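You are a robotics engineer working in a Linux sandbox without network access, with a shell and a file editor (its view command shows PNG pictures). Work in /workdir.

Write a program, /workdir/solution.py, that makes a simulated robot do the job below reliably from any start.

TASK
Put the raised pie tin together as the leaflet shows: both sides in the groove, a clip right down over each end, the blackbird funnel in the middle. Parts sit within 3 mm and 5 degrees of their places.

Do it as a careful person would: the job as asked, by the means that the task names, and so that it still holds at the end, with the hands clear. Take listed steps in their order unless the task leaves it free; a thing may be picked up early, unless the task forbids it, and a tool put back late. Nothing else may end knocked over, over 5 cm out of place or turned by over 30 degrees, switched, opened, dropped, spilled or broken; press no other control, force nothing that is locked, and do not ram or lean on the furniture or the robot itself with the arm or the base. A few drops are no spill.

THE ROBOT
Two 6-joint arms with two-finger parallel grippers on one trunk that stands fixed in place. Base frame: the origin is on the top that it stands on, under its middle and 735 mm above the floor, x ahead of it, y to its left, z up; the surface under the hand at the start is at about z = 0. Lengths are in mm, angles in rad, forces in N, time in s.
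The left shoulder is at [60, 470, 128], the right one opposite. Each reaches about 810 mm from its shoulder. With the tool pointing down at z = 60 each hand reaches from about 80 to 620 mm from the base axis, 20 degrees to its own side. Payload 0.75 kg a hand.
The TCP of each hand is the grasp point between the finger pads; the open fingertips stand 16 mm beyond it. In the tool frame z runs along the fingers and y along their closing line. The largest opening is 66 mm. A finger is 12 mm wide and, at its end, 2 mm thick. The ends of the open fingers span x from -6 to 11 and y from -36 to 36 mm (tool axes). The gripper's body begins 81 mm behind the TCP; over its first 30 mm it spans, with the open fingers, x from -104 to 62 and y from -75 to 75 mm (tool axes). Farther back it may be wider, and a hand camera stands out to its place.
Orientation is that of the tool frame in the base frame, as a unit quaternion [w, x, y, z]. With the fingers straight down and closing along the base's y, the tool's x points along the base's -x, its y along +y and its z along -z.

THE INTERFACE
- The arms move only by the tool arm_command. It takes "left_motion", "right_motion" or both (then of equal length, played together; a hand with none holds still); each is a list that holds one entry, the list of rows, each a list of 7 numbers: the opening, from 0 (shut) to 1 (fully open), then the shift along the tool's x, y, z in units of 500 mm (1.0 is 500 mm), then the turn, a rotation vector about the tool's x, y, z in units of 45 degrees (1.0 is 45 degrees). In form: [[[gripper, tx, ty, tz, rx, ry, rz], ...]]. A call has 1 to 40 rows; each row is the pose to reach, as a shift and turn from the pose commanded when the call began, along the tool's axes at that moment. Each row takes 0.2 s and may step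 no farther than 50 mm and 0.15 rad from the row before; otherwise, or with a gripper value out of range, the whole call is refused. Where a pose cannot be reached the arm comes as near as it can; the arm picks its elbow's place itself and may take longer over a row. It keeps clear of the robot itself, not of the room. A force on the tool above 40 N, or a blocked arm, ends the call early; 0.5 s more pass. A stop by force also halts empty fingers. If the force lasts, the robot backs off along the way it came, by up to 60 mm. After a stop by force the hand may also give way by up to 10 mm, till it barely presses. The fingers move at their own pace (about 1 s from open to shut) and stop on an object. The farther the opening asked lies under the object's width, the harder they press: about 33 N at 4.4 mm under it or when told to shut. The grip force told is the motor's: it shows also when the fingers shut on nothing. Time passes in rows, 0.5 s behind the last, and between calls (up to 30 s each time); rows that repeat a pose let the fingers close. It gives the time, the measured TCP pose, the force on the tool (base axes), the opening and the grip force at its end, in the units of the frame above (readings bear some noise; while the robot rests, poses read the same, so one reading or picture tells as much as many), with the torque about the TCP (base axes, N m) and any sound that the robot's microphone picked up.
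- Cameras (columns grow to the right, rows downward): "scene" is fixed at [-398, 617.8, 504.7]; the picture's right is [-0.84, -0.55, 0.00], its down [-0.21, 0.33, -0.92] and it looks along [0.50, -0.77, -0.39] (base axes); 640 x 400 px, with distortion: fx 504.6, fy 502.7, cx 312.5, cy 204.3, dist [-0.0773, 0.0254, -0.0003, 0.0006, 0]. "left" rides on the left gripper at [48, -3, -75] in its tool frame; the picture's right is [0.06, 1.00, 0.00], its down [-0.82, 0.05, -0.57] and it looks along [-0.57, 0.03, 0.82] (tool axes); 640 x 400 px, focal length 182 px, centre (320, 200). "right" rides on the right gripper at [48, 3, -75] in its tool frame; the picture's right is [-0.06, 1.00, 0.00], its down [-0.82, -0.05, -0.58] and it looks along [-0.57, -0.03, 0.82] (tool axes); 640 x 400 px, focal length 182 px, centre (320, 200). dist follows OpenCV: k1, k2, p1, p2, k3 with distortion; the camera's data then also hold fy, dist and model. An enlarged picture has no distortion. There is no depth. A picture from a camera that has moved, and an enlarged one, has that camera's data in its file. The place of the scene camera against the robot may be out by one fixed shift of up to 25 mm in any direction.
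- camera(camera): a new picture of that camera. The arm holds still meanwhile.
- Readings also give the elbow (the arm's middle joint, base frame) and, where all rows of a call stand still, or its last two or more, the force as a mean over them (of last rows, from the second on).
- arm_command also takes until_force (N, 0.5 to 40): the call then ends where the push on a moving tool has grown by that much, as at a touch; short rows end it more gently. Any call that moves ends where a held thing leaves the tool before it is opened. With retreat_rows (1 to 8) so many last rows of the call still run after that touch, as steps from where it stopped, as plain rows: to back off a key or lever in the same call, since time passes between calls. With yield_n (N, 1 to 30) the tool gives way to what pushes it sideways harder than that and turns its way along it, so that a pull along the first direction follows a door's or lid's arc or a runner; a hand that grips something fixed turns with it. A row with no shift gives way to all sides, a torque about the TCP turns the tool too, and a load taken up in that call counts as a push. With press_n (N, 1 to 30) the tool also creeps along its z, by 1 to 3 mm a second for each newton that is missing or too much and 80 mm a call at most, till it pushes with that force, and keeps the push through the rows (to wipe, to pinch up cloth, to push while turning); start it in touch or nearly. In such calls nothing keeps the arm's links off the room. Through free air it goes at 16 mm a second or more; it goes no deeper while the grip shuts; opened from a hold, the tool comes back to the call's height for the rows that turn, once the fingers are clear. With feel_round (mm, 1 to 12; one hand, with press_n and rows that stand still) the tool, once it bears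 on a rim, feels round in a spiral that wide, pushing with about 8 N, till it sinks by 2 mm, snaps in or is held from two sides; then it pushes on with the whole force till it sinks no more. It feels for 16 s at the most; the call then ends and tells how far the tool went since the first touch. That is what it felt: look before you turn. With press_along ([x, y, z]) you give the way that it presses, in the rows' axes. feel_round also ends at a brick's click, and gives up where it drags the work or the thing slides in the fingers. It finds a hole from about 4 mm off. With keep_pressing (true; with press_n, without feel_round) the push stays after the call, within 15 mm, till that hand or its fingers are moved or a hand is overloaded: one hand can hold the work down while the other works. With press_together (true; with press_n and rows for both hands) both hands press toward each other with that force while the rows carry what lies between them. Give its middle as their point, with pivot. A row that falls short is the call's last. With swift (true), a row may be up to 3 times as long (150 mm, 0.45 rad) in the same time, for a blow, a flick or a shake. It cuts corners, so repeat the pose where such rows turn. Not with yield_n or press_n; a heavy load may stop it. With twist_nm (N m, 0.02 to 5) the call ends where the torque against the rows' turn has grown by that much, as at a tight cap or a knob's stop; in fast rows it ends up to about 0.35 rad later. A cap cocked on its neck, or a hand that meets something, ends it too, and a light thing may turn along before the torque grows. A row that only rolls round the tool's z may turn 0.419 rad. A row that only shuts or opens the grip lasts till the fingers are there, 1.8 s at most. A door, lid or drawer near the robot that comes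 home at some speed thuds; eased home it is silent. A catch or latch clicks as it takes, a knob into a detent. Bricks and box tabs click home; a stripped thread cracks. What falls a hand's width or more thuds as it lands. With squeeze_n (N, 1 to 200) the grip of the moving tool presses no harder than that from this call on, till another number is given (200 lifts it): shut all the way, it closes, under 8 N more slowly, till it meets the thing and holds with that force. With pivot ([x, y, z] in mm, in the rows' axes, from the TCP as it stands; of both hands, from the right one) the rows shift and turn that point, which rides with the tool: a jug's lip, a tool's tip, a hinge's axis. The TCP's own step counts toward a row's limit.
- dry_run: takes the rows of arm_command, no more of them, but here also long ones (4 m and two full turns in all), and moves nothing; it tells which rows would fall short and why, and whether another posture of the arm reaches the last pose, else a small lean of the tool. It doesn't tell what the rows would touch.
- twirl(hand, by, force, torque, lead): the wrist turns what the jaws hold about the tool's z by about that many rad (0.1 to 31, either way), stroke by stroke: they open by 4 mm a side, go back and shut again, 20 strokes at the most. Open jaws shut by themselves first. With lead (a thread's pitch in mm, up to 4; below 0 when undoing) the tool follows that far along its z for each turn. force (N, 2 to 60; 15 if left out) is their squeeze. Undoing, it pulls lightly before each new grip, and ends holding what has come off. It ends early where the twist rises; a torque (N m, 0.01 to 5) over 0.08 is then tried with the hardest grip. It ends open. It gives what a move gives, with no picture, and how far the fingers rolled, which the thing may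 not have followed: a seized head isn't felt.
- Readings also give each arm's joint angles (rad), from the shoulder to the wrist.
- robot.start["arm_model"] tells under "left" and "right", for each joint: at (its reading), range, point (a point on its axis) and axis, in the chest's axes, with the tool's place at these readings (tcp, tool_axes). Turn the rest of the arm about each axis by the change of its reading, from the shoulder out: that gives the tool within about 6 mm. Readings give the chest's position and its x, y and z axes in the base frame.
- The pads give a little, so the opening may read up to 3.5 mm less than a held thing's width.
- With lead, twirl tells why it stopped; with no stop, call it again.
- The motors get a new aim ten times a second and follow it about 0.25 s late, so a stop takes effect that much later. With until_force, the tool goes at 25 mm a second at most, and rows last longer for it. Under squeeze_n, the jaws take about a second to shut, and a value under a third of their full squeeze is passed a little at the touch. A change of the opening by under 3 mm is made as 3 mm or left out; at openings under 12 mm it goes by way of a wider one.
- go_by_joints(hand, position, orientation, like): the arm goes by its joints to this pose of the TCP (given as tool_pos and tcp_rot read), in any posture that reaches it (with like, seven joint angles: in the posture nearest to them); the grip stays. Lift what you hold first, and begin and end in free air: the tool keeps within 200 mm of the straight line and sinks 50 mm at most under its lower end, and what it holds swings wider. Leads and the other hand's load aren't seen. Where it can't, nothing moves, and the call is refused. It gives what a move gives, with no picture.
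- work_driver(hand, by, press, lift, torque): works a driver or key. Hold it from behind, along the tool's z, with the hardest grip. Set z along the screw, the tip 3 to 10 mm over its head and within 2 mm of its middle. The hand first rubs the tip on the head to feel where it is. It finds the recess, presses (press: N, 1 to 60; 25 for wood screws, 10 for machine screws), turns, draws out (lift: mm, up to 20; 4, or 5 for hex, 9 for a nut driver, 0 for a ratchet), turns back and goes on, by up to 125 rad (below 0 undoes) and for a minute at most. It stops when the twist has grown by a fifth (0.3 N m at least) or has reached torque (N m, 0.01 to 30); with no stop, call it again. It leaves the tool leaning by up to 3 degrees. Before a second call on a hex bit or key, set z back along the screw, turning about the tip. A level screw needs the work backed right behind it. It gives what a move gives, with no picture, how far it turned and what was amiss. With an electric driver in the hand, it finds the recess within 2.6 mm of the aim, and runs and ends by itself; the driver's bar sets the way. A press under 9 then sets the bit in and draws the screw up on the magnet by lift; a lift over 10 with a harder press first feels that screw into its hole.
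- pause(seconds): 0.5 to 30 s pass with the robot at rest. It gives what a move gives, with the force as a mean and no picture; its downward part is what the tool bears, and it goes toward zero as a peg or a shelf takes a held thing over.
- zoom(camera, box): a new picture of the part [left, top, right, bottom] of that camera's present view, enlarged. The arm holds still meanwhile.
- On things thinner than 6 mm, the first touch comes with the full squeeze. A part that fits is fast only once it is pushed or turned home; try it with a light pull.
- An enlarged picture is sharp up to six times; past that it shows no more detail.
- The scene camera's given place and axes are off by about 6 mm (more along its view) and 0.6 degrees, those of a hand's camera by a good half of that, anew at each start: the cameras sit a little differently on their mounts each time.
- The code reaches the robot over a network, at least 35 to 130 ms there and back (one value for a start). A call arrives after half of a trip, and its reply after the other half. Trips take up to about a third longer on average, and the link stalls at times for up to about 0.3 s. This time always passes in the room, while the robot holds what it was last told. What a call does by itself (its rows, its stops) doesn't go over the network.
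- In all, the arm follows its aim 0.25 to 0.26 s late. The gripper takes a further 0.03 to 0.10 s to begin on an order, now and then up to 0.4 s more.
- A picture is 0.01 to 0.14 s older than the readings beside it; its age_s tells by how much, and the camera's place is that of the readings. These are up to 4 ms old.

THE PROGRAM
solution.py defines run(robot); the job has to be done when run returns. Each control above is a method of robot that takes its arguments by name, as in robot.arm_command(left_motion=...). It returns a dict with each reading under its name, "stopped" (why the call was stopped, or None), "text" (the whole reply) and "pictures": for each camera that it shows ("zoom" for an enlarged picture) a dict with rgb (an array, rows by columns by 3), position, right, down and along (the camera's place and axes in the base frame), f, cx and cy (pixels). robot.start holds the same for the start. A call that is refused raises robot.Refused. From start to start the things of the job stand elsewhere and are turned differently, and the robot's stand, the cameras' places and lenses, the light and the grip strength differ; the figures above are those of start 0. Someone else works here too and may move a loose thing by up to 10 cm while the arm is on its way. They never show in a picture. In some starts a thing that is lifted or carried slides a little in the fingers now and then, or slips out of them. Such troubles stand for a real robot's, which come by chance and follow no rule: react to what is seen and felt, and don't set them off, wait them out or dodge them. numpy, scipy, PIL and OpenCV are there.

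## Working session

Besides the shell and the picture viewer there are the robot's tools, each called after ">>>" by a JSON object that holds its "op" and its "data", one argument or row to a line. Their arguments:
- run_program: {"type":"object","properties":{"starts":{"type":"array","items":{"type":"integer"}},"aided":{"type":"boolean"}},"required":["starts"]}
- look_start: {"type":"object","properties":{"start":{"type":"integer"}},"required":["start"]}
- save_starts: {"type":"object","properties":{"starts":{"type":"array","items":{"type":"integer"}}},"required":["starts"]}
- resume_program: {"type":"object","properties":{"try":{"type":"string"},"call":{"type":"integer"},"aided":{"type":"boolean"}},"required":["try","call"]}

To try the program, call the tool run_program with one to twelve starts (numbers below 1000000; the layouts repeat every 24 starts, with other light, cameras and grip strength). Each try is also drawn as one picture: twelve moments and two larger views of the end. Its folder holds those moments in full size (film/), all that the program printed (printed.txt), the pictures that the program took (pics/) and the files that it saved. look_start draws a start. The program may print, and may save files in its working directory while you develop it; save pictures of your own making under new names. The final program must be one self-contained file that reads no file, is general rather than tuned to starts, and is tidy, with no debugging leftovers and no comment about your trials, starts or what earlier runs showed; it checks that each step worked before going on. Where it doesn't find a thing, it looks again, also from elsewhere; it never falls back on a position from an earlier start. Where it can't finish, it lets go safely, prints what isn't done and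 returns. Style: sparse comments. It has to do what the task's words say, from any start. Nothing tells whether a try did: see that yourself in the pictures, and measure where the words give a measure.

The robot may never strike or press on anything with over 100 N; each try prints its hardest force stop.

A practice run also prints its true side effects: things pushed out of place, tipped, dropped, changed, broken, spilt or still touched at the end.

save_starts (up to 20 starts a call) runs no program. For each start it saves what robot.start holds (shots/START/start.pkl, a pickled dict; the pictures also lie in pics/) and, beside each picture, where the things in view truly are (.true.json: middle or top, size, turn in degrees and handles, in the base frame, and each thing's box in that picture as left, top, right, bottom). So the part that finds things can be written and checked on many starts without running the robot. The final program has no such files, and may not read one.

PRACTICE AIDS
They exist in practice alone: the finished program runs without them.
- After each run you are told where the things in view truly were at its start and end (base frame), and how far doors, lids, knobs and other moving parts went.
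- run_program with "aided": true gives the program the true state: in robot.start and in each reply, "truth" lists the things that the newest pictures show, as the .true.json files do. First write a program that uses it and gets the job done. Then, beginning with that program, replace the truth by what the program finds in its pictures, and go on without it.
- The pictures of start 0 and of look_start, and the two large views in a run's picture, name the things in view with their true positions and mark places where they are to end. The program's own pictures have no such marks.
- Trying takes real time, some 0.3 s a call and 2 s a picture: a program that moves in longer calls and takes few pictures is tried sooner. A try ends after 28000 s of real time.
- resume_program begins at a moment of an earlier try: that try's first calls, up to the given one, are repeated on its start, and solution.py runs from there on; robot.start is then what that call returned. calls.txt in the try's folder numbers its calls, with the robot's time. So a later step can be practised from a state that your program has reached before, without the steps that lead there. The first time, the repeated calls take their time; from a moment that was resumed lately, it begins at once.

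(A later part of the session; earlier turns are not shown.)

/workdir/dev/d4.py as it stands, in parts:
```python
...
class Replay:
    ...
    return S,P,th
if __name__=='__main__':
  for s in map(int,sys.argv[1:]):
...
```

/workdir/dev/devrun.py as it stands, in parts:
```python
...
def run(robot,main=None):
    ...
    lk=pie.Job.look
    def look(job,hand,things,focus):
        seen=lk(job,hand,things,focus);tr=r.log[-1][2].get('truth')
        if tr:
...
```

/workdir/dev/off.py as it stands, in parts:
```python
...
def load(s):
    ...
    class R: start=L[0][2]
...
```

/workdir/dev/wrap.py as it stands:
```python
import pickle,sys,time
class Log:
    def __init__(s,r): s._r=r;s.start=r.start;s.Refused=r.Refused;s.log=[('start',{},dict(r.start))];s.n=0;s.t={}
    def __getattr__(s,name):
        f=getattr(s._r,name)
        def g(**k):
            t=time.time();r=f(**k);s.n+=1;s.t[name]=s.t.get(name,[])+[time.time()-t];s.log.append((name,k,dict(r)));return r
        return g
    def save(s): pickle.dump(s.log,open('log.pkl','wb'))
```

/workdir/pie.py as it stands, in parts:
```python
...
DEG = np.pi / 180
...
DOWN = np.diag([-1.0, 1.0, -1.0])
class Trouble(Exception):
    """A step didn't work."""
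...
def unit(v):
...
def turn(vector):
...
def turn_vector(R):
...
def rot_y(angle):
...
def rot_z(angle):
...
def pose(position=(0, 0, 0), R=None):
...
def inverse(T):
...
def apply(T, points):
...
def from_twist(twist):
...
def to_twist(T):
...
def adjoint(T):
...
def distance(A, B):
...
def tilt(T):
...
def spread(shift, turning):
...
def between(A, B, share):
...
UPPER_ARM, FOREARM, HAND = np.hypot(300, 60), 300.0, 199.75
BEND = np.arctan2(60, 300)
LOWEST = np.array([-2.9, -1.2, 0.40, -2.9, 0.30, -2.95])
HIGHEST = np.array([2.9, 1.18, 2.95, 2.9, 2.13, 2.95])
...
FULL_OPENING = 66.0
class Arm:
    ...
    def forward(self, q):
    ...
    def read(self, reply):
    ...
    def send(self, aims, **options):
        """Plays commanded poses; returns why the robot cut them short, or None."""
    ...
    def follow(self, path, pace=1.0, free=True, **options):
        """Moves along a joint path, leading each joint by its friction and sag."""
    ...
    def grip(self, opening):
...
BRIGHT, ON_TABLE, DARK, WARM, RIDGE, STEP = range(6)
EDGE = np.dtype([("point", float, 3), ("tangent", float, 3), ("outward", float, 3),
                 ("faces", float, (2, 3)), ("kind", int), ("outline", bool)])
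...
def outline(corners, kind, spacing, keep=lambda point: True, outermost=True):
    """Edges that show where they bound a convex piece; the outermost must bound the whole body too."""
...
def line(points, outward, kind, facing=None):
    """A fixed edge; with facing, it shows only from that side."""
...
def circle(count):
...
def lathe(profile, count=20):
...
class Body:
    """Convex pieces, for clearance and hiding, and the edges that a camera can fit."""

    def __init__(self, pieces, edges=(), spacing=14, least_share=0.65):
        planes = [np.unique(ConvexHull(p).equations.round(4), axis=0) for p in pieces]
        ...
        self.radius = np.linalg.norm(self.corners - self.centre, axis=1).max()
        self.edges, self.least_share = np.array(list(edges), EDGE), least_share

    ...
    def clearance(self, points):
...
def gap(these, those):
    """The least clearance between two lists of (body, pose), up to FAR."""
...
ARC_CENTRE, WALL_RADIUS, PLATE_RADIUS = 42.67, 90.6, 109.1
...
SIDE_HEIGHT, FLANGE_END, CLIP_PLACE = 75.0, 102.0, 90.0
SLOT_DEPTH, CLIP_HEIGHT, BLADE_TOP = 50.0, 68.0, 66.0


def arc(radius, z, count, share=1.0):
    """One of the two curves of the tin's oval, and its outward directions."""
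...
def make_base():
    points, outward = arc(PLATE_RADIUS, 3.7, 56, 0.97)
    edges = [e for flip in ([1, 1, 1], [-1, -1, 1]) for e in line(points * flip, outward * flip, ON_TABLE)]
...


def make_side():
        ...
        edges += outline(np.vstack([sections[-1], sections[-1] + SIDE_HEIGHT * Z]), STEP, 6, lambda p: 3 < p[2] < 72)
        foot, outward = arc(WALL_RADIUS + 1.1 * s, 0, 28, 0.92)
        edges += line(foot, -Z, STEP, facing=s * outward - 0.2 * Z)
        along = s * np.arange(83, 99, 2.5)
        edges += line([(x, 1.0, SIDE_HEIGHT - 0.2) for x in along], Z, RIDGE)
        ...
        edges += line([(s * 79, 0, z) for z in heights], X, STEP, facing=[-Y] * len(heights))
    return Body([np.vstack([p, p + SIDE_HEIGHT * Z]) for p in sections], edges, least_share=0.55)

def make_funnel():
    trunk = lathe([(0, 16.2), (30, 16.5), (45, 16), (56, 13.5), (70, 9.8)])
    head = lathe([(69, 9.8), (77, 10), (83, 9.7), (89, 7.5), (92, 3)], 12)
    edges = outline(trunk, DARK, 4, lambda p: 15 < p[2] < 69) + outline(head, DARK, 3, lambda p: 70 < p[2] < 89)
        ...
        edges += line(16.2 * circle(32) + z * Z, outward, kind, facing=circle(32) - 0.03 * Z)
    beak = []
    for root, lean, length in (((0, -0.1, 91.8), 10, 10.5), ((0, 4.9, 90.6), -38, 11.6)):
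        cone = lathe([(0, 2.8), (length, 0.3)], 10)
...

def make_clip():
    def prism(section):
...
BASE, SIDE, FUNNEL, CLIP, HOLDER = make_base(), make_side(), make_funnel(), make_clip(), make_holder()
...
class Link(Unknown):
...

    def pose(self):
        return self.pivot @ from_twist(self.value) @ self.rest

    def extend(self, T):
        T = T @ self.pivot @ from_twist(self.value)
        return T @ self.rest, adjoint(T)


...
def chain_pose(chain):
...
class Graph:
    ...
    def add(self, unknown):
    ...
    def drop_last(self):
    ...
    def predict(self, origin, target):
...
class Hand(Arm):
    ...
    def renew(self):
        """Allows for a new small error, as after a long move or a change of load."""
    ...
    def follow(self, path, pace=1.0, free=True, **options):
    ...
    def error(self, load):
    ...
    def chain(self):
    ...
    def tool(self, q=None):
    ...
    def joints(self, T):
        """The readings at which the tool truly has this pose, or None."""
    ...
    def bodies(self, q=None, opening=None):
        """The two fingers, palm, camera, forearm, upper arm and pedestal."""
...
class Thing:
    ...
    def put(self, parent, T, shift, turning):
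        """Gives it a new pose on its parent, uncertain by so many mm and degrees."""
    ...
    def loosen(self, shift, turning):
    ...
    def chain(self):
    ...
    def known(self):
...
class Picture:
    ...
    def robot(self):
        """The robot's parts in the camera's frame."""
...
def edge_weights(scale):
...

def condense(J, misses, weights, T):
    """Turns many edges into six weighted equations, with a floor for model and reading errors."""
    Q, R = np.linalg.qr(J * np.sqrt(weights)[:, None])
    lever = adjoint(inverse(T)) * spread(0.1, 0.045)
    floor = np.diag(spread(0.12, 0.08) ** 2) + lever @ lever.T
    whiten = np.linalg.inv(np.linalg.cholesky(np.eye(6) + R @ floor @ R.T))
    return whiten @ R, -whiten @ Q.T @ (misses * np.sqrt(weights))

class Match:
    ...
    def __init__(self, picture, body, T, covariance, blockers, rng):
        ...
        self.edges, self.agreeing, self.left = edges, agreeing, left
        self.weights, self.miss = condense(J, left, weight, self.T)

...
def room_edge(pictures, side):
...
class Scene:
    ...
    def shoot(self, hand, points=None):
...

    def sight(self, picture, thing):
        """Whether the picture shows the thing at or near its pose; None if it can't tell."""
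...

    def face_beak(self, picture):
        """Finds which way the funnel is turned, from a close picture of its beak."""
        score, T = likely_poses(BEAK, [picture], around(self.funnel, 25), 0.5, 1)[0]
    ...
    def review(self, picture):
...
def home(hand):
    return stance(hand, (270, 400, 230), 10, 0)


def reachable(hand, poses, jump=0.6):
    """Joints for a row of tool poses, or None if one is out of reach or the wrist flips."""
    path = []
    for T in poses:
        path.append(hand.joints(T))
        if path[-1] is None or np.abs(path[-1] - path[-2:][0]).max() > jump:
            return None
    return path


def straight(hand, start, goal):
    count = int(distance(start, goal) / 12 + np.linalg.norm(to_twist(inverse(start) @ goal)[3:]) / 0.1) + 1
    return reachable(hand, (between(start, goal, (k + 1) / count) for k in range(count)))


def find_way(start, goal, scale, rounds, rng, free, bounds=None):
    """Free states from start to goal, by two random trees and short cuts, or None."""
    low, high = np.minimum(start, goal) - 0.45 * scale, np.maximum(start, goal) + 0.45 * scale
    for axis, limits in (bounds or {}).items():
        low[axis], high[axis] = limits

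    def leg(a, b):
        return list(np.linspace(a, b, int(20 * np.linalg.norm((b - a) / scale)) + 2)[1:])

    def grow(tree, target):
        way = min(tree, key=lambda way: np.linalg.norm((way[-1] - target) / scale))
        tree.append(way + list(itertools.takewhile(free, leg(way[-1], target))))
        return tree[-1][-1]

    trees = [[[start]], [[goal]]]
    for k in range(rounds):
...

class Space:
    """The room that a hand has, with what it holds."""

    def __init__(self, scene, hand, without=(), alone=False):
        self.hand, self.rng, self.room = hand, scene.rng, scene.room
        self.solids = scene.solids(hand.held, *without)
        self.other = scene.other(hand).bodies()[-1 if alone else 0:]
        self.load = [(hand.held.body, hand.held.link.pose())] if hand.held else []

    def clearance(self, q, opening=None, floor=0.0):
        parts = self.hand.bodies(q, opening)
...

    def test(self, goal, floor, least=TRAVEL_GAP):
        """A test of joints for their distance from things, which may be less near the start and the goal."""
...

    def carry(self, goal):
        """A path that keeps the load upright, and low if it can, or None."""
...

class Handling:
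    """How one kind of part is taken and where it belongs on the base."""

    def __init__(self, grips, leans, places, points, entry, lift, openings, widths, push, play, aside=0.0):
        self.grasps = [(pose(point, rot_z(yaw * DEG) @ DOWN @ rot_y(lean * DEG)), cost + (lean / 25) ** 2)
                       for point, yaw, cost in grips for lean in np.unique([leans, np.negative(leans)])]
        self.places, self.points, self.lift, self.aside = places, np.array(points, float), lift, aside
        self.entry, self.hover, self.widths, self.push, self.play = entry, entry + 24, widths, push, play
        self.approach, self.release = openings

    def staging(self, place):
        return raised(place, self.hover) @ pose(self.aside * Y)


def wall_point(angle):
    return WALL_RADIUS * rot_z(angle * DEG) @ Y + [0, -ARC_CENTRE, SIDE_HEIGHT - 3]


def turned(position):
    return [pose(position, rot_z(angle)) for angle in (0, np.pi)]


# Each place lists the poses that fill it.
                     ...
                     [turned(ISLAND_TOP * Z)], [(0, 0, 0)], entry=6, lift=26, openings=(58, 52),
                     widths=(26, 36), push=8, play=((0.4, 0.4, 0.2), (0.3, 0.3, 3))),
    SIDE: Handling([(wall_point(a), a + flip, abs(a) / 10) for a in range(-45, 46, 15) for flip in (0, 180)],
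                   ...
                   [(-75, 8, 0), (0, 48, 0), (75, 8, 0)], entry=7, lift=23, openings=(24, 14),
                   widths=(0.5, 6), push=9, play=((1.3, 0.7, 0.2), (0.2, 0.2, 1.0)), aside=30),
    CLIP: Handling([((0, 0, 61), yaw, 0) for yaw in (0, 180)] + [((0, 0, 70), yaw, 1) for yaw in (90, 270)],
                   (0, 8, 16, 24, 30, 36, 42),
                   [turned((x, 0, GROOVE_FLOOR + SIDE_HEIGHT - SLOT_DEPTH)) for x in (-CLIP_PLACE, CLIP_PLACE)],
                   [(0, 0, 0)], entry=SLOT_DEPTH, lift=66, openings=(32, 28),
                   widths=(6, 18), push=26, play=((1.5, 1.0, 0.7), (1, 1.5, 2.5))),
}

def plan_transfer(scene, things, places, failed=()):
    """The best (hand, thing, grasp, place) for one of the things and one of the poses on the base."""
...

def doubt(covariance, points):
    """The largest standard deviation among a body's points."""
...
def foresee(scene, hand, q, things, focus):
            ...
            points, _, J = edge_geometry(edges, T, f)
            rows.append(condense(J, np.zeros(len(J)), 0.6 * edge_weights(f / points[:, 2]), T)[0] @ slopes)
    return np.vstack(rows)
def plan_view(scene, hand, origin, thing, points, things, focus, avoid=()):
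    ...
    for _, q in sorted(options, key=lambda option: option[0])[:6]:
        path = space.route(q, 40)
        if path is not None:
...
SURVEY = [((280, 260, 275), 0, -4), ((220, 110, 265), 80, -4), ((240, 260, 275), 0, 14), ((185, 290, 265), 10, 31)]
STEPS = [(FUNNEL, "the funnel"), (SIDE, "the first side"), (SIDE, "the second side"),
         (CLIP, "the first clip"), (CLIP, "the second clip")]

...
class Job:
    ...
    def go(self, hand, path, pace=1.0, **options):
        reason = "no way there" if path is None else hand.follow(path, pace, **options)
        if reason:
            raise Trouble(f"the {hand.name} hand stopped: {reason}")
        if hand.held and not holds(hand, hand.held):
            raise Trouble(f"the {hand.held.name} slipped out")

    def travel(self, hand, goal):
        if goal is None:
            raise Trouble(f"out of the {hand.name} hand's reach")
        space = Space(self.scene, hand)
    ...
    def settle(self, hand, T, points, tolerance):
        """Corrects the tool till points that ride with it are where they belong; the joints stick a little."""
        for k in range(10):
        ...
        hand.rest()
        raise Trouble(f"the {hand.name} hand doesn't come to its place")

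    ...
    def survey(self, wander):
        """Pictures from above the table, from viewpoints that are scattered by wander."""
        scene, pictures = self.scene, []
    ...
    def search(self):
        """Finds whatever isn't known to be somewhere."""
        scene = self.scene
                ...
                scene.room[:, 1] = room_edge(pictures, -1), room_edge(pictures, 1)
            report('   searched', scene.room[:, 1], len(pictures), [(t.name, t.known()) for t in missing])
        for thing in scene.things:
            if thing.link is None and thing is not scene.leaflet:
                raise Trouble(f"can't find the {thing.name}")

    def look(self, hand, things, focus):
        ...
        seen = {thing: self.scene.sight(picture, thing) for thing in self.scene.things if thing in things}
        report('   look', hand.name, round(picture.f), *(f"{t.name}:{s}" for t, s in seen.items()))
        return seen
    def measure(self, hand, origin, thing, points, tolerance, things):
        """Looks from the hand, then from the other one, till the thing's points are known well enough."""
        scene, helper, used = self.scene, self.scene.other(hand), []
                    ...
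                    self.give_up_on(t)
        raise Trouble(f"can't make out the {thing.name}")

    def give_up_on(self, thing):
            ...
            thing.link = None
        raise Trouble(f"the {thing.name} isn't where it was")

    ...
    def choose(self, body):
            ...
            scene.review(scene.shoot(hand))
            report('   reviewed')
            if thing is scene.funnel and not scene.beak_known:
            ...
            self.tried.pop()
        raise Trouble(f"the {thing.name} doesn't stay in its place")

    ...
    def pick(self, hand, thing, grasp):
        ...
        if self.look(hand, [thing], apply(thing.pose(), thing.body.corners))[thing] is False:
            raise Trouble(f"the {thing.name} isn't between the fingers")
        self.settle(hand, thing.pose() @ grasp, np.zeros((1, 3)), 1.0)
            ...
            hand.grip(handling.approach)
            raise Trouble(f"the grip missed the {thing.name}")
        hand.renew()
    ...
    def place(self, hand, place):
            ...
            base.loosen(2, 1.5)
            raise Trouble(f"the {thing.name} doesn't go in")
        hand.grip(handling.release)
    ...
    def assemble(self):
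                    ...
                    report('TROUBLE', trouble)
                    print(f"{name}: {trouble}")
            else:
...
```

```bash
cd /workdir && cp -r src src019 && python - <<'E'
import re
def sub(f,a,b,n=1):
    s=open(f).read();assert s.count(a)>=1,(f,a);open(f,'w').write(s.replace(a,b) if n==0 else s.replace(a,b,n))
# shapes
f='src/p2.py'
sub(f,'''    """Convex pieces, for clearance and hiding, and the edges that a camera can fit."""

    def __init__(self, pieces, edges=(), spacing=14, least_share=0.65):''','''    """Convex pieces, for clearance and hiding, and the edges that a camera can fit, true to the given error."""

    def __init__(self, pieces, edges=(), spacing=14, least_share=0.65, error=0.12):''')
sub(f,"self.edges, self.least_share = np.array(list(edges), EDGE), least_share","self.edges, self.least_share, self.error = np.array(list(edges), EDGE), least_share, error")
sub(f,"arc(PLATE_RADIUS, 3.7, 56, 0.97)","arc(PLATE_RADIUS, 3.7, 70, 0.98)")
sub(f,'''        foot, outward = arc(WALL_RADIUS + 1.1 * s, 0, 28, 0.92)
        edges += line(foot, -Z, STEP, facing=s * outward - 0.2 * Z)
''','''        for offset, z, kind in ((0.8, 1.2, STEP), (0.6, 2.5, RIDGE)):
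            foot, outward = arc(WALL_RADIUS + offset * s, z, 18, 0.92)
            edges += line(foot, -Z, kind, facing=s * outward - 0.2 * Z)
''')
sub(f,"for p in sections], edges, least_share=0.55)","for p in sections], edges, least_share=0.55, error=0.3)")
s=open(f).read();a=s.index("    beak = []\n");b=s.index("def make_clip")
s=s[:a]+'''    beak = [apply(pose(root, turn(lean * DEG * X)), lathe([(0, 3.1), (length, 0.4)], 12))
            for root, lean, length in (((0, -0.2, 91.9), 7.5, 10.8), ((0, 5, 90.4), -37, 11.9))]
    eye = lathe([(-0.8, 0.7), (0, 1.8), (0.8, 0.7)], 8)[:, [2, 0, 1]]
    for piece in beak + [eye + [x, 1.1, 82] for x in (-10, 10)]:
        edges += outline(piece, WARM, 1.4, outermost=False)
    return Body([trunk, head, *beak], edges, least_share=0.52, error=0.25)


'''+s[b:]
s=s.replace("(89, 7.5), (92, 3)], 12)","(89, 7.5), (91.5, 3)], 12)")
open(f,'w').write(s)
# vision
f='src/p4.py'
sub(f,'''def condense(J, misses, weights, T):''','''def condense(body, T, J, misses, weights):''')
sub(f,'''    lever = adjoint(inverse(T)) * spread(0.1, 0.045)
    floor = np.diag(spread(0.12, 0.08) ** 2) + lever @ lever.T
    whiten = np.linalg.inv(np.linalg.cholesky(np.eye(6) + R @ floor @ R.T))
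''','''    middle, size = body.edges["point"].mean(0), np.linalg.norm(np.ptp(body.edges["point"], axis=0)) / 2
    sight = np.append(middle - inverse(T)[:3, 3], np.zeros(3))
    floor = R @ np.column_stack([adjoint(inverse(T)) * spread(0.1, 0.045), sight * body.error / size,
                                 adjoint(pose(middle)) * spread(body.error, body.error / size / DEG)])
    whiten = np.linalg.inv(np.linalg.cholesky(np.eye(6) + floor @ floor.T))
''')
sub(f,"condense(J, left, weight, self.T)","condense(body, self.T, J, left, weight)")
f='src/p6.py'
s=open(f).read();a=s.index("    def sight(");b=s.index("    def face_beak")
s=s[:a]+'''    def sight(self, picture, thing, earlier=()):
        """Whether the picture shows the thing at or near its pose; None if it can't tell.
        If it isn't quite there, the earlier pictures of the same state are fitted again."""
        match = self.match_thing(picture, thing)
        if not match.in_view:
            return None
        for leeway in (5, 12):
            if match.surprise > 4.5 or match.share < (0.8 if leeway == 5 else 0.55 * bool(thing.parent)):
                before = thing.link
                thing.loosen(leeway, leeway)
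                shifted = self.match_thing(picture, thing)
                convincing = shifted.good and (shifted.count >= 55 or shifted.count >= 28 and shifted.share > 0.72)
                if convincing and (shifted.count > 1.3 * match.count + 4 or match.surprise > 4.5):
                    self.record(picture, thing.chain(), shifted)
                    for old in earlier:
                        self.record(old, thing.chain(), self.match_thing(old, thing))
                    return True
                thing.link = before
                self.graph.drop_last()
        if match.surprise < 4.5 and self.record(picture, thing.chain(), match):
            return True
        return False if len(match.edges) >= 30 and match.share < 0.45 else None

'''+s[b:]
open(f,'w').write(s)
f='src/p7.py'
sub(f,"condense(J, np.zeros(len(J)), 0.6 * edge_weights(f / points[:, 2]), T)[0]","condense(thing.body, T, J, np.zeros(len(J)), 0.6 * edge_weights(f / points[:, 2]))[0]")
sub(f,"stance(hand, (270, 400, 230), 10, 0)","stance(hand, (255, 440, 245), 6, 0)")
s=open(f).read();a=s.index("def reachable(");b=s.index("def find_way")
s=s[:a]+'''def reachable(hand, poses, jump=0.6):
    """Joints for a row of tool poses, or None if one is out of reach or the wrist flips."""
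    path = []
    for T in poses:
        path.append(hand.joints(T))
        if path[-1] is None or np.abs(path[-1] - path[-2:][0]).max() > jump:
            return None
    return path


def straight(hand, start, goal, give=0):
    """Joints along a line; the goal may lean by so many degrees to come within reach."""
    axis = unit(np.cross(goal[:3, 3] - hand.shoulder, Z))
    for lean in sorted(range(-give, give + 1), key=abs):
        end = pose(goal[:3, 3], turn(lean * DEG * axis) @ goal[:3, :3])
        if hand.joints(end) is not None:
            count = int(distance(start, end) / 12 + np.linalg.norm(to_twist(inverse(start) @ end)[3:]) / 0.1) + 1
            poses = [between(start, end, (k + 1) / count) for k in range(count)]
            return reachable(hand, [T for T in poses if hand.joints(T) is not None])
    return None


def strain(path):
    """A cost for joints that come near their limits or stretch the arm."""
    q = np.array(path)
    stretch = (UPPER_ARM + FOREARM) * (np.cos((LOWEST[2] - BEND) / 2) - np.cos((q[:, 2] - BEND) / 2))
    return 30 / (min(stretch.min(), 200 * (q - LOWEST).min(), 200 * (HIGHEST - q).min()) + 2)


'''+s[b:]
a=s.index("class Space:");b=s.index("    def clearance(self, q")
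s=s[:a]+'''class Space:
    """The room that a hand has, with what it holds; bare, it leaves out the load and the other arm."""

    def __init__(self, scene, hand, without=(), bare=False):
        self.hand, self.rng, self.room = hand, scene.rng, scene.room
        self.solids = scene.solids(hand.held, *without)
        self.other = scene.other(hand).bodies()[-1 if bare else 0:]
        self.load = [(hand.held.body, hand.held.link.pose())] if hand.held and not bare else []

'''+s[b:]
a=s.index("    def test(self");b=s.index("    def carry(")
s=s[:a]+'''    def test(self, goal, floor, least):
        """A test of joints for their distance from things, which may be less near the start and the goal."""
        ends = [(self.hand.forward(self.hand.q), self.clearance(self.hand.q, floor=floor)),
                (self.hand.forward(goal), max(self.clearance(goal, floor=floor), -4))]

        def free(q):
            return q is not None and self.clearance(q, floor=floor) >= min(
                least, *(clear - 2 + 0.1 * distance(self.hand.forward(q), end) for end, clear in ends))
        return free

    def route(self, goal, rounds=200, gaps=(TRAVEL_GAP, 9, 2)):
        """A path that stays above everything loose, or None."""
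        for least in gaps:
            free = self.test(goal, 0 if self.load else ROOF - TRAVEL_GAP - 5, least)
            way = find_way(self.hand.q, goal, np.array([1, 1.2, 1.6, 3, 2.5, 4]), rounds, self.rng,
                           lambda q: np.array_equal(q, q.clip(LOWEST - 0.05, HIGHEST + 0.05)) and free(q))
            if way is not None:
                return way
        return None

'''+s[b:]
a=s.index("class Handling:");b=s.index("def wall_point")
s=s[:a]+'''class Handling:
    """How one kind of part is taken, where it belongs on the base and how well it has to sit there."""

    def __init__(self, grips, leans, places, points, entry, lift, openings, widths, push, play, limits, aside=0.0):
        self.grasps = [(pose(point, rot_z(yaw * DEG) @ DOWN @ rot_y(lean * DEG)), cost + (lean / 25) ** 2)
                       for point, yaw, cost in grips for lean in np.unique([leans, np.negative(leans)])]
        self.places, self.points, self.lift, self.aside = places, np.array(points, float), lift, aside
        self.entry, self.hover, self.widths, self.push = entry, entry + 24, widths, push
        self.play, self.limits, (self.approach, self.release) = play, limits, openings

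    def staging(self, place):
        return raised(place, self.hover) @ pose(self.aside * Y)

    def taking(self, hand, T, grasp):
        return reachable(hand, [backed(T @ grasp), T @ grasp, raised(T @ grasp, self.lift)], 1.5)

    def giving(self, hand, T, grasp):
        return reachable(hand, [backed(T @ grasp), T @ grasp, raised(T @ grasp, self.hover),
                                raised(self.staging(T) @ grasp, 4)], 1.5)


'''+s[b:]
s=s.replace("play=((0.4, 0.4, 0.2), (0.3, 0.3, 3))),","play=((0.4, 0.4, 0.3), (0.3, 0.3, 3)), limits=(2.2, 3.0)),")
s=s.replace("play=((1.3, 0.7, 0.2), (0.2, 0.2, 1.0)), aside=30),","play=((1.3, 0.7, 0.2), (0.2, 0.2, 1.0)), limits=(2.2, 1.3), aside=30),")
s=s.replace("play=((1.5, 1.0, 0.7), (1, 1.5, 2.5))),","play=((0.8, 1.0, 0.6), (1, 1, 2)), limits=(2.0, 3.5)),")
s=s.replace("(0, 8, 16, 24, 30, 36, 42),","(0, 8, 16, 24, 30, 36, 42, 48),")
a=s.index("def plan_transfer");b=s.index("def doubt")
s=s[:a]+'''def giving_cost(space, handling, give):
    tight = min(space.clearance(q, handling.release) for q in give)
    return 6 / (tight + 1) if tight > 0.5 else np.inf


def plan_transfer(scene, thing, start, goals, failed=()):
    """The best (cost, hand, grasp) to bring a thing from one pose to any of some others."""
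    handling, options = HANDLING[thing.body], []
    for hand, (grasp, cost) in itertools.product(scene.hands, handling.grasps):
        take = handling.taking(hand, start, grasp)
        for give in filter(None, (handling.giving(hand, T, grasp) for T in goals if take)):
            total = cost + strain(take + give) + 0.2 * np.abs(take[1] - give[1]) @ [4, 2, 2, 1, 1, 1]
            total += 3 * sum(hand is other and grasp is tried for other, tried in failed)
            options.append((total, hand, grasp, take, give))
    best = np.inf, None, None
    for total, hand, grasp, take, give in sorted(options, key=lambda option: option[0]):
        if total > best[0]:
            break
        space = Space(scene, hand, [thing], bare=True)
        clear = min(space.clearance(q, opening) - margin for q, opening, margin
                    in zip(take, (FULL_OPENING, handling.approach, handling.approach), (5, 0, 0)))
        if clear > 3 and (total := total + 12 / clear + giving_cost(space, handling, give)) < best[0]:
            best = total, hand, grasp
    return best


def plan_delivery(scene, hand, parent, places):
    """The one of these places on a parent that the hand can best bring its load to, or None."""
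    handling, grasp = HANDLING[hand.held.body], inverse(hand.held.link.pose())
    space, best, least = Space(scene, hand, bare=True), None, np.inf
    for place in places:
        give = handling.giving(hand, frame(parent) @ place, grasp)
        if give and (cost := strain(give) + giving_cost(space, handling, give)) < least:
            best, least = place, cost
    return best


def resting_places(scene, thing, goals):
    """Where a thing can be put down meanwhile, as (parent, places); from there it can go on to one of the goals."""
    if thing.body is CLIP:
        for blade in BLADES:
            if not any(clip.parent is scene.holder and distance(clip.link.pose(), blade) < 20 for clip in scene.clips):
                yield scene.holder, turned(blade[:3, 3])
        return
    solids = scene.solids(thing) + [hand.bodies()[-1] for hand in scene.hands]
    for _ in range(250):
        T = pose([*scene.rng.uniform((120, -350), (360, 350)), 0], rot_z(scene.rng.uniform(0, 2 * np.pi)))
        if gap([(thing.body, T), (thing.body, HANDLING[thing.body].staging(T))], solids) > 30:
            if not goals or plan_transfer(scene, thing, T, goals)[0] < 9:
                yield None, [T]


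'''+s[b:]
s=s.replace("path = space.route(q, 40)","path = space.route(q, 40, [TRAVEL_GAP])")
open(f,'w').write(s)
sub('src/p3.py','''    def pose(self):
        return chain_pose(self.chain())
''','''    def pose(self):
        return chain_pose(self.chain())


def frame(parent):
    return parent.pose() if parent else np.eye(4)
''')
sub('src/p2.py',"SLOT_DEPTH, CLIP_HEIGHT, BLADE_TOP = 50.0, 68.0, 66.0\n","SLOT_DEPTH, CLIP_HEIGHT, BLADE_TOP = 50.0, 68.0, 66.0\nBLADES = [pose((x, 0, BLADE_TOP - SLOT_DEPTH)) for x in (30, -30)]\n")
E
cat > src/p8.py <<'E'


# ---------------------------------------------------------------- the job

SURVEY = [((280, 260, 275), 0, -4), ((220, 110, 265), 80, -4), ((240, 260, 275), 0, 14), ((185, 290, 265), 10, 31)]
STEPS = [(FUNNEL, "the funnel"), (SIDE, "the first side"), (SIDE, "the second side"),
         (CLIP, "the first clip"), (CLIP, "the second clip")]
ALLOWED = 3.0, 5.0


def report(*words):
    pass


def holds(hand, thing):
    least, most = HANDLING[thing.body].widths
    return least < hand.width < most


def near(A, B, shift, turning):
    return distance(A, B) < shift and np.linalg.norm(turn_vector(A[:3, :3].T @ B[:3, :3])) < turning * DEG


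def corners(thing):
    return apply(thing.pose(), thing.body.corners)


class Job:
    def __init__(self, robot):
        self.scene = Scene(robot)
        self.seated, self.tried = {}, []
        self.worker, self.goal, self.misses = None, None, 0

    # -------- moving

    def go(self, hand, path, pace=1.0, **options):
        reason = "no way there" if path is None else hand.follow(path, pace, **options)
        if hand.held and not holds(hand, hand.held):
            raise Trouble(f"the {hand.held.name} slipped out")
        if reason:
            raise Trouble(f"the {hand.name} hand stopped: {reason}")

    def park(self, hand):
        if np.abs(hand.q - home(hand)).max() > 0.1 and not hand.held:
            self.go(hand, Space(self.scene, hand).route(home(hand)))

    def travel(self, hand, T):
        goal = hand.joints(T)
        if goal is None:
            raise Trouble(f"out of the {hand.name} hand's reach")
        self.park(self.scene.other(hand))
        space = Space(self.scene, hand)
        self.go(hand, space.carry(goal) if hand.held else space.route(goal), 0.7 if hand.held else 1.0)

    def glide(self, hand, T, pace=0.5, give=2, **options):
        path, other = straight(hand, hand.tool(), T, give), self.scene.other(hand)
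        if path and min(gap(hand.bodies(q)[:6], other.bodies()[:6]) for q in path) < 28:
            self.park(other)
        self.go(hand, path, pace, **options)

    def settle(self, hand, T, points, tolerance):
        """Corrects the tool till points that ride with it are where they belong; the joints stick a little."""
        for k in range(10):
            miss = (apply(hand.tool(), points) - apply(T, points)) * [1, 1, 0.6]
            if np.linalg.norm(miss, axis=1).max() < tolerance * (1 + k / 5):
                report('   settle', k, miss.round(1).tolist())
                return
            self.glide(hand, T, 0.3)
        hand.rest()
        raise Trouble(f"the {hand.name} hand doesn't come to its place")

    def press(self, hand, T, push, step):
        """Brings the tool down to T in steps, with at most that push; returns the way that is left."""
        idle = min(hand.force[2], 6)
        for _ in range(25):
            miss = T[:3, 3] - hand.tool()[:3, 3]
            left = -miss[2]
            report('   down', (-miss).round(1), hand.force)
            if left < 0.2 or hand.force[2] - idle > push * (1 if left > 2 else 0.45):
                break
            aim = pose([*(0.6 * miss[:2]).clip(-1.5, 1.5), -np.clip(left, 1, step)]) @ hand.aim
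            if hand.send([between(hand.aim, aim, 0.5), aim, aim]):
                break
        left = hand.tool()[2, 3] - T[2, 3]
        hand.rest()
        if not holds(hand, hand.held):
            raise Trouble(f"the {hand.held.name} slipped out")
        return left

    def withdraw(self, hand):
        """Draws a hand out from among the things, with what it holds unless that is seated."""
        thing = hand.held
        if thing in self.seated:
            self.release(hand, self.scene.base, self.seated[thing])
        elif thing and holds(hand, thing):
            handling = HANDLING[thing.body]
            rise = handling.staging(handling.places[0][0])[2, 3] - thing.pose()[2, 3]
            if rise > 2:
                self.glide(hand, raised(hand.tool(), rise), 0.3, 8, free=False)
            return
        elif thing:
            hand.held = thing.parent = thing.link = None
        if distance(backed(hand.tool()), hand.tool()) > 5:
            self.glide(hand, hand.tool() @ pose(-3 * Z), 0.2, 3, free=False)
            self.glide(hand, backed(hand.tool()), 0.4, 15)
        if hand.opening < FULL_OPENING:
            hand.grip(FULL_OPENING)

    # -------- looking

    def survey(self, wander):
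        """Pictures from above the table, from viewpoints that are scattered by wander."""
        scene, pictures = self.scene, []
        for views in (SURVEY[:1], SURVEY[1:]):
            for hand in scene.hands:
                for position, yaw, pitch in [] if hand.held else views:
                    x, y, z, turning, leaning = wander * scene.rng.uniform(-1, 1, 5) * [50, 60, 25, 40, 10]
                    goal = stance(hand, np.add(position, [x, y, z]), yaw + turning, pitch + leaning)
                    space = Space(scene, hand)
                    if hand.joints(hand.tool(goal)) is not None and space.clearance(goal) > 15:
                        if (path := space.route(goal, gaps=[TRAVEL_GAP])) is not None:
                            self.go(hand, path)
                            pictures.append(scene.shoot(hand))
        return pictures

    def search(self):
        """Finds whatever isn't known to be somewhere."""
        scene = self.scene
        for wander in (0, 0.7, 1):
            missing = [thing for thing in scene.things if thing.link is None]
            if not set(missing) - {scene.leaflet}:
                return
            pictures = self.survey(wander)
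            for thing in missing:
                if thing.body is not CLIP:
                    scene.locate(thing, pictures)
                elif thing.last is None and scene.holder.known():
                    thing.last = BLADES[scene.clips.index(thing)]
                    thing.put(scene.holder, thing.last, (1, 0.4, 0.3), 0.7)
            if scene.base in missing and scene.base.known() and len(pictures) > 6:
                scene.room[:, 1] = room_edge(pictures, -1), room_edge(pictures, 1)
            report('   searched', scene.room[:, 1], len(pictures), [(t.name, t.known()) for t in missing])
        for thing in scene.things:
            if thing.link is None and thing is not scene.leaflet:
                raise Trouble(f"can't find the {thing.name}")

    def look(self, hand, things, focus, earlier=None):
        picture, earlier = self.scene.shoot(hand, focus), [] if earlier is None else earlier
        seen = {thing: self.scene.sight(picture, thing, earlier) for thing in self.scene.things if thing in things}
        earlier.append(picture)
        report('   look', hand.name, round(picture.f), *(f"{t.name}:{s}" for t, s in seen.items()))
        return seen

    def measure(self, hand, origin, thing, points, tolerance):
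        """Looks from the hand, then from the other one, till the thing's points are known well enough."""
        scene, helper, used, pictures = self.scene, self.scene.other(hand), [], []
        verdicts = {t: [] for t in (thing, origin) if isinstance(t, Thing)}
        things = [thing] + [t.parent for t in verdicts if isinstance(t.parent, Thing)] + list(verdicts)
        if scene.base in things:
            things += [t for t in self.seated if t.body is SIDE]
        things = list(dict.fromkeys(things))
        for k in range(6):
            focus = corners(thing)
            if origin is scene.base:
                around_it = np.linalg.norm((corners(origin) - thing.pose()[:3, 3])[:, :2], axis=1)
                focus = np.vstack([focus, corners(origin)[around_it < (65 if thing.body is CLIP else 200)]])
            if k:
                self.go(helper, plan_view(scene, helper, origin, thing, points, things, focus, used))
                used.append(helper.q)
            seen = self.look(helper if k else hand, things, focus, pictures)
            for t in verdicts:
                verdicts[t].append(seen[t])
            sigma = doubt(scene.graph.predict(origin.chain(), thing.chain())[1], points)
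            report('   sigma', round(sigma, 2))
            unseen = [t for t in verdicts if True not in verdicts[t]]
            if not unseen and sigma < tolerance * (1 + k / 3):
                return
            for t in unseen:
                if verdicts[t].count(False) >= (3 if t.parent else 2):
                    self.give_up_on(t)
        raise Trouble(f"can't make out the {thing.name}")

    def give_up_on(self, thing):
        if thing.parent is self.scene.holder:
            thing = thing.parent
        if not isinstance(thing.parent, Hand):
            thing.parent = thing.link = None
            self.seated.pop(thing, None)
        raise Trouble(f"the {thing.name} isn't where it was")

    # -------- taking

    def free_places(self, body):
        return [poses for poses in HANDLING[body].places if not any(P is Q for P in poses for Q in self.seated.values())]

    def plan(self, things, places):
        """The easiest transfer that leaves one for the other thing too; else one by way of a resting place."""
        scene, base = self.scene, self.scene.base.pose()
        plans = {(thing, k): plan_transfer(scene, thing, thing.pose(), [base @ T for T in poses], self.tried)
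                 for thing in things for k, poses in enumerate(places)}

        def cost(key):
            rest = [plan[0] for (thing, k), plan in plans.items() if thing is not key[0] and k != key[1]]
            return 1.1 * plans[key][0] + min(min(rest, default=0), 40)

        thing, k = min(plans, key=cost)
        if plans[thing, k][1]:
            return thing, *plans[thing, k][1:], (scene.base, places[k])
        for parent, poses in resting_places(scene, thing, [base @ T for poses in places for T in poses]):
            _, hand, grasp = plan_transfer(scene, thing, thing.pose(), [frame(parent) @ T for T in poses], self.tried)
            if hand:
                return thing, hand, grasp, (parent, poses)
        raise Trouble(f"no hand can move the {thing.name}")

    def approach(self, things, places):
        """Brings a hand over one of the things, till the plan fits what it sees there."""
        scene = self.scene
        for _ in range(4):
            thing, hand, grasp, self.goal = self.plan(things, places)
            report(thing.name, hand.name, grasp[:3, 3].round(), round(np.arcsin(grasp[2, 0]) / DEG), self.goal[0] and self.goal[0].name)
            planned = thing.pose(), scene.base.pose()
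            self.tried.append((hand, grasp))
            self.travel(hand, backed(planned[0] @ grasp))
            scene.review(scene.shoot(hand))
            report('   reviewed')
            if thing is scene.funnel and not scene.beak_known:
                scene.face_beak(scene.shoot(hand, corners(thing)))
            if all(near(A, B, 15, 8) for A, B in zip(planned, (thing.pose(), scene.base.pose()))):
                return hand, thing, grasp
            self.tried.pop()
        raise Trouble(f"the {thing.name} doesn't stay in its place")

    def pick(self, things, places):
        hand, thing, grasp = self.approach(things, places)
        handling = HANDLING[thing.body]
        self.measure(hand, hand, thing, grasp[None, :3, 3], 1.2)
        hand.grip(handling.approach)
        self.glide(hand, backed(thing.pose() @ grasp))
        self.glide(hand, thing.pose() @ grasp @ pose(-6 * Z), until_force=25)
        if self.look(hand, [thing], corners(thing))[thing] is False:
            raise Trouble(f"the {thing.name} isn't between the fingers")
        self.settle(hand, thing.pose() @ grasp, np.zeros((1, 3)), 1.0)
        if not straight(hand, hand.tool(), raised(hand.tool(), handling.lift), 4):
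            raise Trouble(f"the {hand.name} hand couldn't lift the {thing.name}")
        held = inverse(hand.tool()) @ thing.pose()
        hand.grip(0)
        report('   gripped', hand.width, to_twist(held @ grasp).round(2))
        if not holds(hand, thing):
            hand.grip(handling.approach)
            raise Trouble(f"the grip missed the {thing.name}")
        hand.renew()
        hand.held, self.worker, self.misses = thing, hand, 0
        thing.put(hand, held, 1.5, 2)
        return hand

    def lift(self, hand):
        thing = hand.held
        self.seated.pop(thing, None)
        self.glide(hand, raised(hand.tool(), HANDLING[thing.body].lift), 0.3, 5, free=False)
        self.look(hand, [thing], corners(thing))
        report('   lifted', hand.width, (thing.link.value / spread(1, 1)).round(1))

    # -------- placing

    def deliver(self, hand, onward=True):
        """Puts the load in its place, or else down where it can be taken anew."""
        scene, thing = self.scene, hand.held
        places = self.free_places(thing.body) if onward else []
        direct = [self.goal] + [(scene.base, poses) for poses in places] if onward and self.misses < 2 else []
        self.misses += 1
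        resting = resting_places(scene, thing, [scene.base.pose() @ T for poses in places for T in poses])
        for parent, poses in itertools.chain(direct, resting):
            if (place := plan_delivery(scene, hand, parent, poses)) is not None:
                self.insert(hand, parent, place)
                return self.seat(hand, parent, place)
        raise Trouble(f"there is nowhere to put the {thing.name}")

    def mouth(self, thing, parent, place):
        """Where a part has to enter: a clip goes by the flanges of the two sides."""
        if thing.body is not CLIP or parent is not self.scene.base:
            return place @ pose(0.3 * Y * (thing.body is SIDE))
        offsets = [inverse(place) @ t.link.pose() @ inverse(P) @ place for t, P in self.seated.items() if t.body is SIDE]
        return place @ from_twist(np.mean([to_twist(T) for T in offsets], 0) * [0, 1, 0, 0, 0, 0.5])

    def tool_for(self, hand, parent, T, height=0.0):
        return frame(parent) @ raised(T, height) @ inverse(hand.held.link.pose())

    def insert(self, hand, parent, place):
        """Carries the load over its place, lines it up and starts it in."""
        thing, origin = hand.held, parent or hand
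        handling, entry = HANDLING[thing.body], HANDLING[thing.body].entry
        if thing.body is CLIP and parent is self.scene.base:
            origin = next(t for t in self.seated if t.body is SIDE)

        def over(height):
            return self.tool_for(hand, parent, self.mouth(thing, parent, place), height)

        report('   deliver', parent and parent.name, place[:3, 3].round())
        self.travel(hand, self.tool_for(hand, parent, handling.staging(place)))
        thing.loosen(1.0, 1.0)
        self.measure(hand, origin, thing, handling.points, 0.6)
        report('   staged', hand.width, (thing.link.value / spread(1, 1)).round(1))
        if handling.aside:
            self.glide(hand, self.tool_for(hand, parent, place @ pose(4 * Y), entry + 12), 0.3)
        self.glide(hand, over(entry + 4), 0.3)
        self.measure(hand, origin, thing, handling.points, 0.6)
        self.settle(hand, over(entry + 3), apply(thing.link.pose(), handling.points), 0.7)
        self.glide(hand, over(entry + 0.5), 0.15, free=False)
        if thing.body is CLIP:
            if self.press(hand, over(entry - 11), 12, 2.5) > 4:
                self.jammed(thing, parent)
            self.press(hand, self.tool_for(hand, parent, place, 24), 14, 4)
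            self.shaken(thing, parent)
            self.measure(hand, parent, thing, thing.body.centre[None], 0.5)
            x, y, z = apply(inverse(frame(parent) @ place) @ thing.pose(), np.zeros(3))
            report('   midway', np.round([x, y, z], 1))
            if abs(x) > 5 or abs(y) > 5 or z > entry - 8:
                self.jammed(thing, parent)
            self.glide(hand, self.tool_for(hand, parent, place, min(z, 24) - 6), 0.15, free=False)

    def seat(self, hand, parent, place):
        """Presses the load home and lets go of it."""
        thing = hand.held
        clip = thing.body is CLIP
        if clip and parent is self.scene.base:
            self.seated[thing] = place
        T = self.tool_for(hand, parent, place, -0.8) if clip else self.tool_for(hand, parent, self.mouth(thing, parent, place))
        left = self.press(hand, T, HANDLING[thing.body].push, 4 if clip else 2)
        report('   pressed', round(left, 1), self.offset(thing, parent, place))
        if left > 3 and not clip:
            self.jammed(thing, parent)
        self.release(hand, parent, place)
        self.withdraw(hand)

    def shaken(self, thing, parent):
        """Allows for what a touch may have moved."""
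        if parent:
            parent.loosen(1.5, 1.0)
        for other in self.seated:
            if other.body is not FUNNEL and other is not thing:
                other.loosen(*HANDLING[other.body].play)
        if isinstance(thing.parent, Hand):
            thing.loosen(0.7, 0.7)

    def jammed(self, thing, parent):
        self.shaken(thing, parent)
        thing.loosen(2, 2)
        raise Trouble(f"the {thing.name} doesn't go in")

    def release(self, hand, parent, place):
        thing, handling = hand.held, HANDLING[hand.held.body]
        T = inverse(frame(parent)) @ thing.pose()
        hand.grip(handling.release)
        hand.held = None
        hand.renew()
        thing.put(parent, raised(T, max(place[2, 3] - T[2, 3], 0)) if thing.body is CLIP else place, *handling.play)
        if parent is self.scene.base:
            self.seated[thing] = place
        self.shaken(thing, parent)

    def offset(self, thing, parent, place):
        T = inverse(frame(parent) @ place) @ thing.pose()
        return np.r_[apply(T, thing.body.centre) - thing.body.centre, to_twist(T)[3:] / DEG].round(1)

    # -------- checking

    def sits(self, thing, shift, turning):
        middle = pose(thing.body.centre)
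        return near(self.seated[thing] @ middle, thing.link.pose() @ middle, shift, turning)

    def inspect(self, thing):
        """Whether a seated part sits well; one that seems not to is measured more closely."""
        points = thing.body.centre + 25 * circle(4)
        for tolerance in (0.8, 0.4):
            if thing.body is FUNNEL:
                self.look(self.worker, [thing], corners(thing))
            self.measure(self.worker, self.scene.base, thing, points, tolerance)
            report('   result', thing.name, self.offset(thing, self.scene.base, self.seated[thing]))
            if self.sits(thing, *HANDLING[thing.body].limits):
                return True
        return False

    def check(self, thing):
        """Seats a part again till it sits well."""
        for _ in range(2):
            if self.inspect(thing):
                return
            place = self.seated[thing]
            hand = self.pick([thing], [[place]])
            if thing.body is CLIP:
                self.reseat(hand, place)
            else:
                self.lift(hand)
                self.deliver(hand)
                if thing not in self.seated:
                    return
        if not self.inspect(thing) and not self.sits(thing, *ALLOWED):
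            raise Trouble(f"the {thing.name} doesn't sit in its place")

    def reseat(self, hand, place):
        base, thing = self.scene.base, hand.held
        self.measure(hand, base, thing, thing.body.centre[None], 0.5)
        height = (inverse(base.pose() @ place) @ thing.pose())[2, 3]
        self.glide(hand, self.tool_for(hand, base, place, max(height, REL)), 0.15, free=False)
        report('   raised', hand.force)
        self.shaken(thing, base)
        self.measure(hand, base, thing, thing.body.centre[None], 0.5)
        report('   midway', self.offset(thing, base, place), *(self.offset(t, base, P) for t, P in self.seated.items() if t.body is SIDE))
        self.seat(hand, base, place)

    # -------- the steps

    def fit(self, body, count):
        """Goes on with a step till so many parts of this kind are seated and checked."""
        for _ in range(5):
            self.search()
            kind = [thing for thing in self.scene.things if thing.body is body]
            if sum(thing in self.seated for thing in kind) < count:
                hand = next((hand for hand in self.scene.hands if hand.held), None)
                if hand is None:
                    hand = self.pick([thing for thing in kind if thing not in self.seated], self.free_places(body))
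                    self.lift(hand)
                self.deliver(hand)
            if sum(thing in self.seated for thing in kind) >= count:
                newest = list(self.seated)[-1]
                self.check(newest)
                if newest in self.seated:
                    return self.tried.clear()
        raise Trouble("it doesn't get to its place")

    def check_all(self):
        for thing in reversed(list(self.seated)[:-1]):
            if thing.body is CLIP:
                self.check(thing)
            elif not self.sits(thing, *ALLOWED) and not self.inspect(thing) and not self.sits(thing, *ALLOWED):
                raise Trouble(f"the {thing.name} doesn't sit in its place")

    def clear_hands(self):
        for hand in self.scene.hands:
            if hand.held and self.misses < 9:
                self.misses += 3
                self.deliver(hand, onward=False)
            elif hand.held:
                self.press(hand, raised(hand.tool(), -corners(hand.held)[:, 2].min()), 10, 6)
                hand.grip(HANDLING[hand.held.body].release)
                self.withdraw(hand)
        for hand in self.scene.rng.permutation(self.scene.hands):
            self.park(hand)

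    def attempt(self, name, action, *arguments):
        for _ in range(7):
            try:
                for hand in self.scene.hands:
                    self.withdraw(hand)
                action(*arguments)
                return True
            except (Trouble, self.scene.robot.Refused) as trouble:
                report('TROUBLE', trouble)
                print(f"{name}: {trouble}")
        return False

    def assemble(self):
        for k, (body, name) in enumerate(STEPS):
            if not self.attempt(name, self.fit, body, sum(b is body for b, _ in STEPS[:k + 1])):
                print("Not done:", ", ".join(name for _, name in STEPS[k:]))
                break
        else:
            if not self.attempt("the whole tin", self.check_all) or len(self.seated) < len(STEPS):
                print("Not done: a part doesn't sit in its place")
        if not self.attempt("clearing the hands", self.clear_hands):
            print("Not done: the hands aren't clear")


REL = 4


def run(robot):
    Job(robot).assemble()
E
sh build.sh && cd dev && python - <<'E'
s=open('devrun.py').read()
s=s.replace("def look(job,hand,things,focus):\n        seen=lk(job,hand,things,focus)","def look(job,hand,things,*a):\n        seen=lk(job,hand,things,*a)")
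open('devrun.py','w').write(s)
E
cat > d6.py <<'E'
from off import *
import pie
from d4 import Replay
ROOMS=pickle.load(open('rooms.pkl','rb'))
def truescene(s):
    L,th=load(s);J=Job(Replay(L));S=J.scene;th=list(th)
    for t in S.things:
        for k,(b,T) in enumerate(th):
            if b is t.body: t.put(None,T,.5,.5);del th[k];break
    for h in S.hands: h.q=home(h)
    S.room[:,1]=ROOMS[s-24]
    return J
def desc(g): return f"{np.arcsin(np.clip(g[2,0],-1,1))/DEG:.0f}"
def sim(J,bodies=(FUNNEL,SIDE,CLIP),paths=True):
    S=J.scene;o=''
    for body in bodies:
        hd=HANDLING[body]
        for _ in range(5):
            things=[t for t in S.things if t.body is body and t not in J.seated]
            if not things: break
            try: t,h,g,(parent,poses)=J.plan(things,J.free_places(body))
            except Trouble: o+=f' | {things[0].name} NONE';break
            for x in S.hands: x.q=home(x);x.width=66
            r=Space(S,h).route(h.joints(backed(t.pose()@g))) if paths else 1;take=hd.taking(h,t.pose(),g)
            h.q=take[-1];h.width=10;h.held=t;t.put(h,inverse(g),1,1);pl=plan_delivery(S,h,parent,poses)
            c=Space(S,h).carry(h.joints(frame(parent)@hd.staging(pl)@g)) if paths else [h.q]
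            sl=30/strain(take+hd.giving(h,frame(parent)@pl,g))-2
            o+=f' | {t.name[0]}{h.name[0]}{desc(g)} '+(f'x{g[0,3]:.0f} ' if body is SIDE and abs(g[0,3])>1 else '')+('F ' if body is CLIP and g[2,3]>65 else '')+(f's{sl:.0f} ' if sl<20 else '')+('REST ' if parent is not S.base else '')+('NOROUTE ' if r is None else '')+('NOCARRY' if c is None else f'h{max((h.tool(q)@inverse(g))[2,3] for q in c):.0f}'*paths+('J' if max(tilt(h.tool(q)@inverse(g)) for q in c)>.02 else ''))
            h.held=None;t.put(parent,pl,1,1);h.q=home(h)
            if parent is S.base: J.seated[t]=pl
    return o
if __name__=='__main__':
  for s in map(int,sys.argv[1:]):
    t0=time.time();print(f'{s-24:2}',sim(truescene(s)),round(time.time()-t0),flush=True)
E
(python d6.py $(seq 24 35) > /tmp/a & python d6.py $(seq 36 47) > /tmp/b; wait); cat /tmp/a /tmp/b
```

```text
 0  | fl10 h45 | sr-8 h40 | sl0 h40 | cr0 h106 | cr0 h111 10
 1  | fl10 h47 | sr24 h44 | sl-24 h36 | cr8 h112 | cr-8 h109 11
 2  | fl10 h55 | sr0 h40 | sl-24 h35 | cr8 h105 | cr0 h109 13
 3  | fl-10 h46 | sr-8 x23 h41 | sl-8 x23 h88 | cr0 h112 | cr-16 s19 h104 16
 4  | fl0 h45 | sr8 h44 | sl8 x64 h36 | cr0 h106 | cr24 h109 11
 5  | fl0 h46 | sl0 h39 | sr24 h39 | cl42 h110 | cr24 s13 h105 12
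 6  | fr10 h45 | sr8 h41 | sr-32 s20 h36 | cr8 h112 | cr-8 h108 12
 7  | fl-10 h47 | sl-8 h41 | sr-8 x23 h35 | cr0 h108 | cl-24 h109 12
 8  | fr0 h46 | sr16 h39 | sl-32 h44 | cl8 h108 | cl16 s20 h108 13
 9  | fr-10 h47 | sr0 h39 | sl0 h38 | cr0 h107 | cr0 h109 12
10  | fl10 h46 | sl-8 h42 | sr-8 x-23 h132 | cr0 h106 | cr-30 h108 15
11  | fl10 h47 | sr0 h37 | sl-8 x-23 h38 | cr0 h108 | cr8 h108 12
12  | fl10 h45 | sl-8 h41 | sr-24 h40 | cr0 h106 | cr-16 s18 h111 10
13  | fl-10 h45 | sr-8 h42 | sl-16 x-23 h39 | cr0 h105 | cr-8 h110 11
14  | fl20 h46 | sr-8 h43 | sl24 h38 | cr0 h105 | cr-8 h109 10
15  | fl0 h50 | sl-8 h43 | sr-8 x-23 h80 | cr0 h110 | cr-16 h111 16
16  | fl10 h49 | sr-8 h41 | sl-24 h41 | cr8 h106 | cr-8 h105 9
17  | fl10 h46 | sl-8 h41 | sr-16 x-23 h46 | cr-8 h106 | cl-24 h106 12
18  | fl10 h47 | sr-8 h40 | sl-16 x23 h42 | cr0 h105 | cr-16 h115 12
19  | fl0 h47 | sr-8 h39 | sl-8 x-23 h36 | cr0 h108 | cl-16 s18 h106 11
20  | fr10 h46 | sr-8 h40 | sl-16 x-23 h138 | cr0 h107 | cr-8 s15 h107 17
21  | fl-10 h49 | sr-8 h41 | sl-16 x23 h41 | cr0 h109 | cr-8 h103 12
22  | fl-10 h52 | sl-8 h43 | sr-8 x-23 h45 | cr0 h107 | cr-16 h112 12
23  | fl10 h47 | sl-8 x23 h45 | sr24 x23 h36 | cr0 h106 | cl30 h108 10
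```

```bash
cd /workdir
cp solution.py dev/stub.py; cat > solution.py <<'E'
import sys;sys.path[:0]=['/workdir/dev']
import devrun,pie
def run(robot):
    seen=set();ins=pie.Job.inspect
    def inspect(job,thing):
        ok=ins(job,thing)
        if thing not in seen: seen.add(thing);return False
        return ok
    pie.Job.inspect=inspect
    try: devrun.run(robot)
    finally: pie.Job.inspect=ins
E
```

```text
(no output)
```

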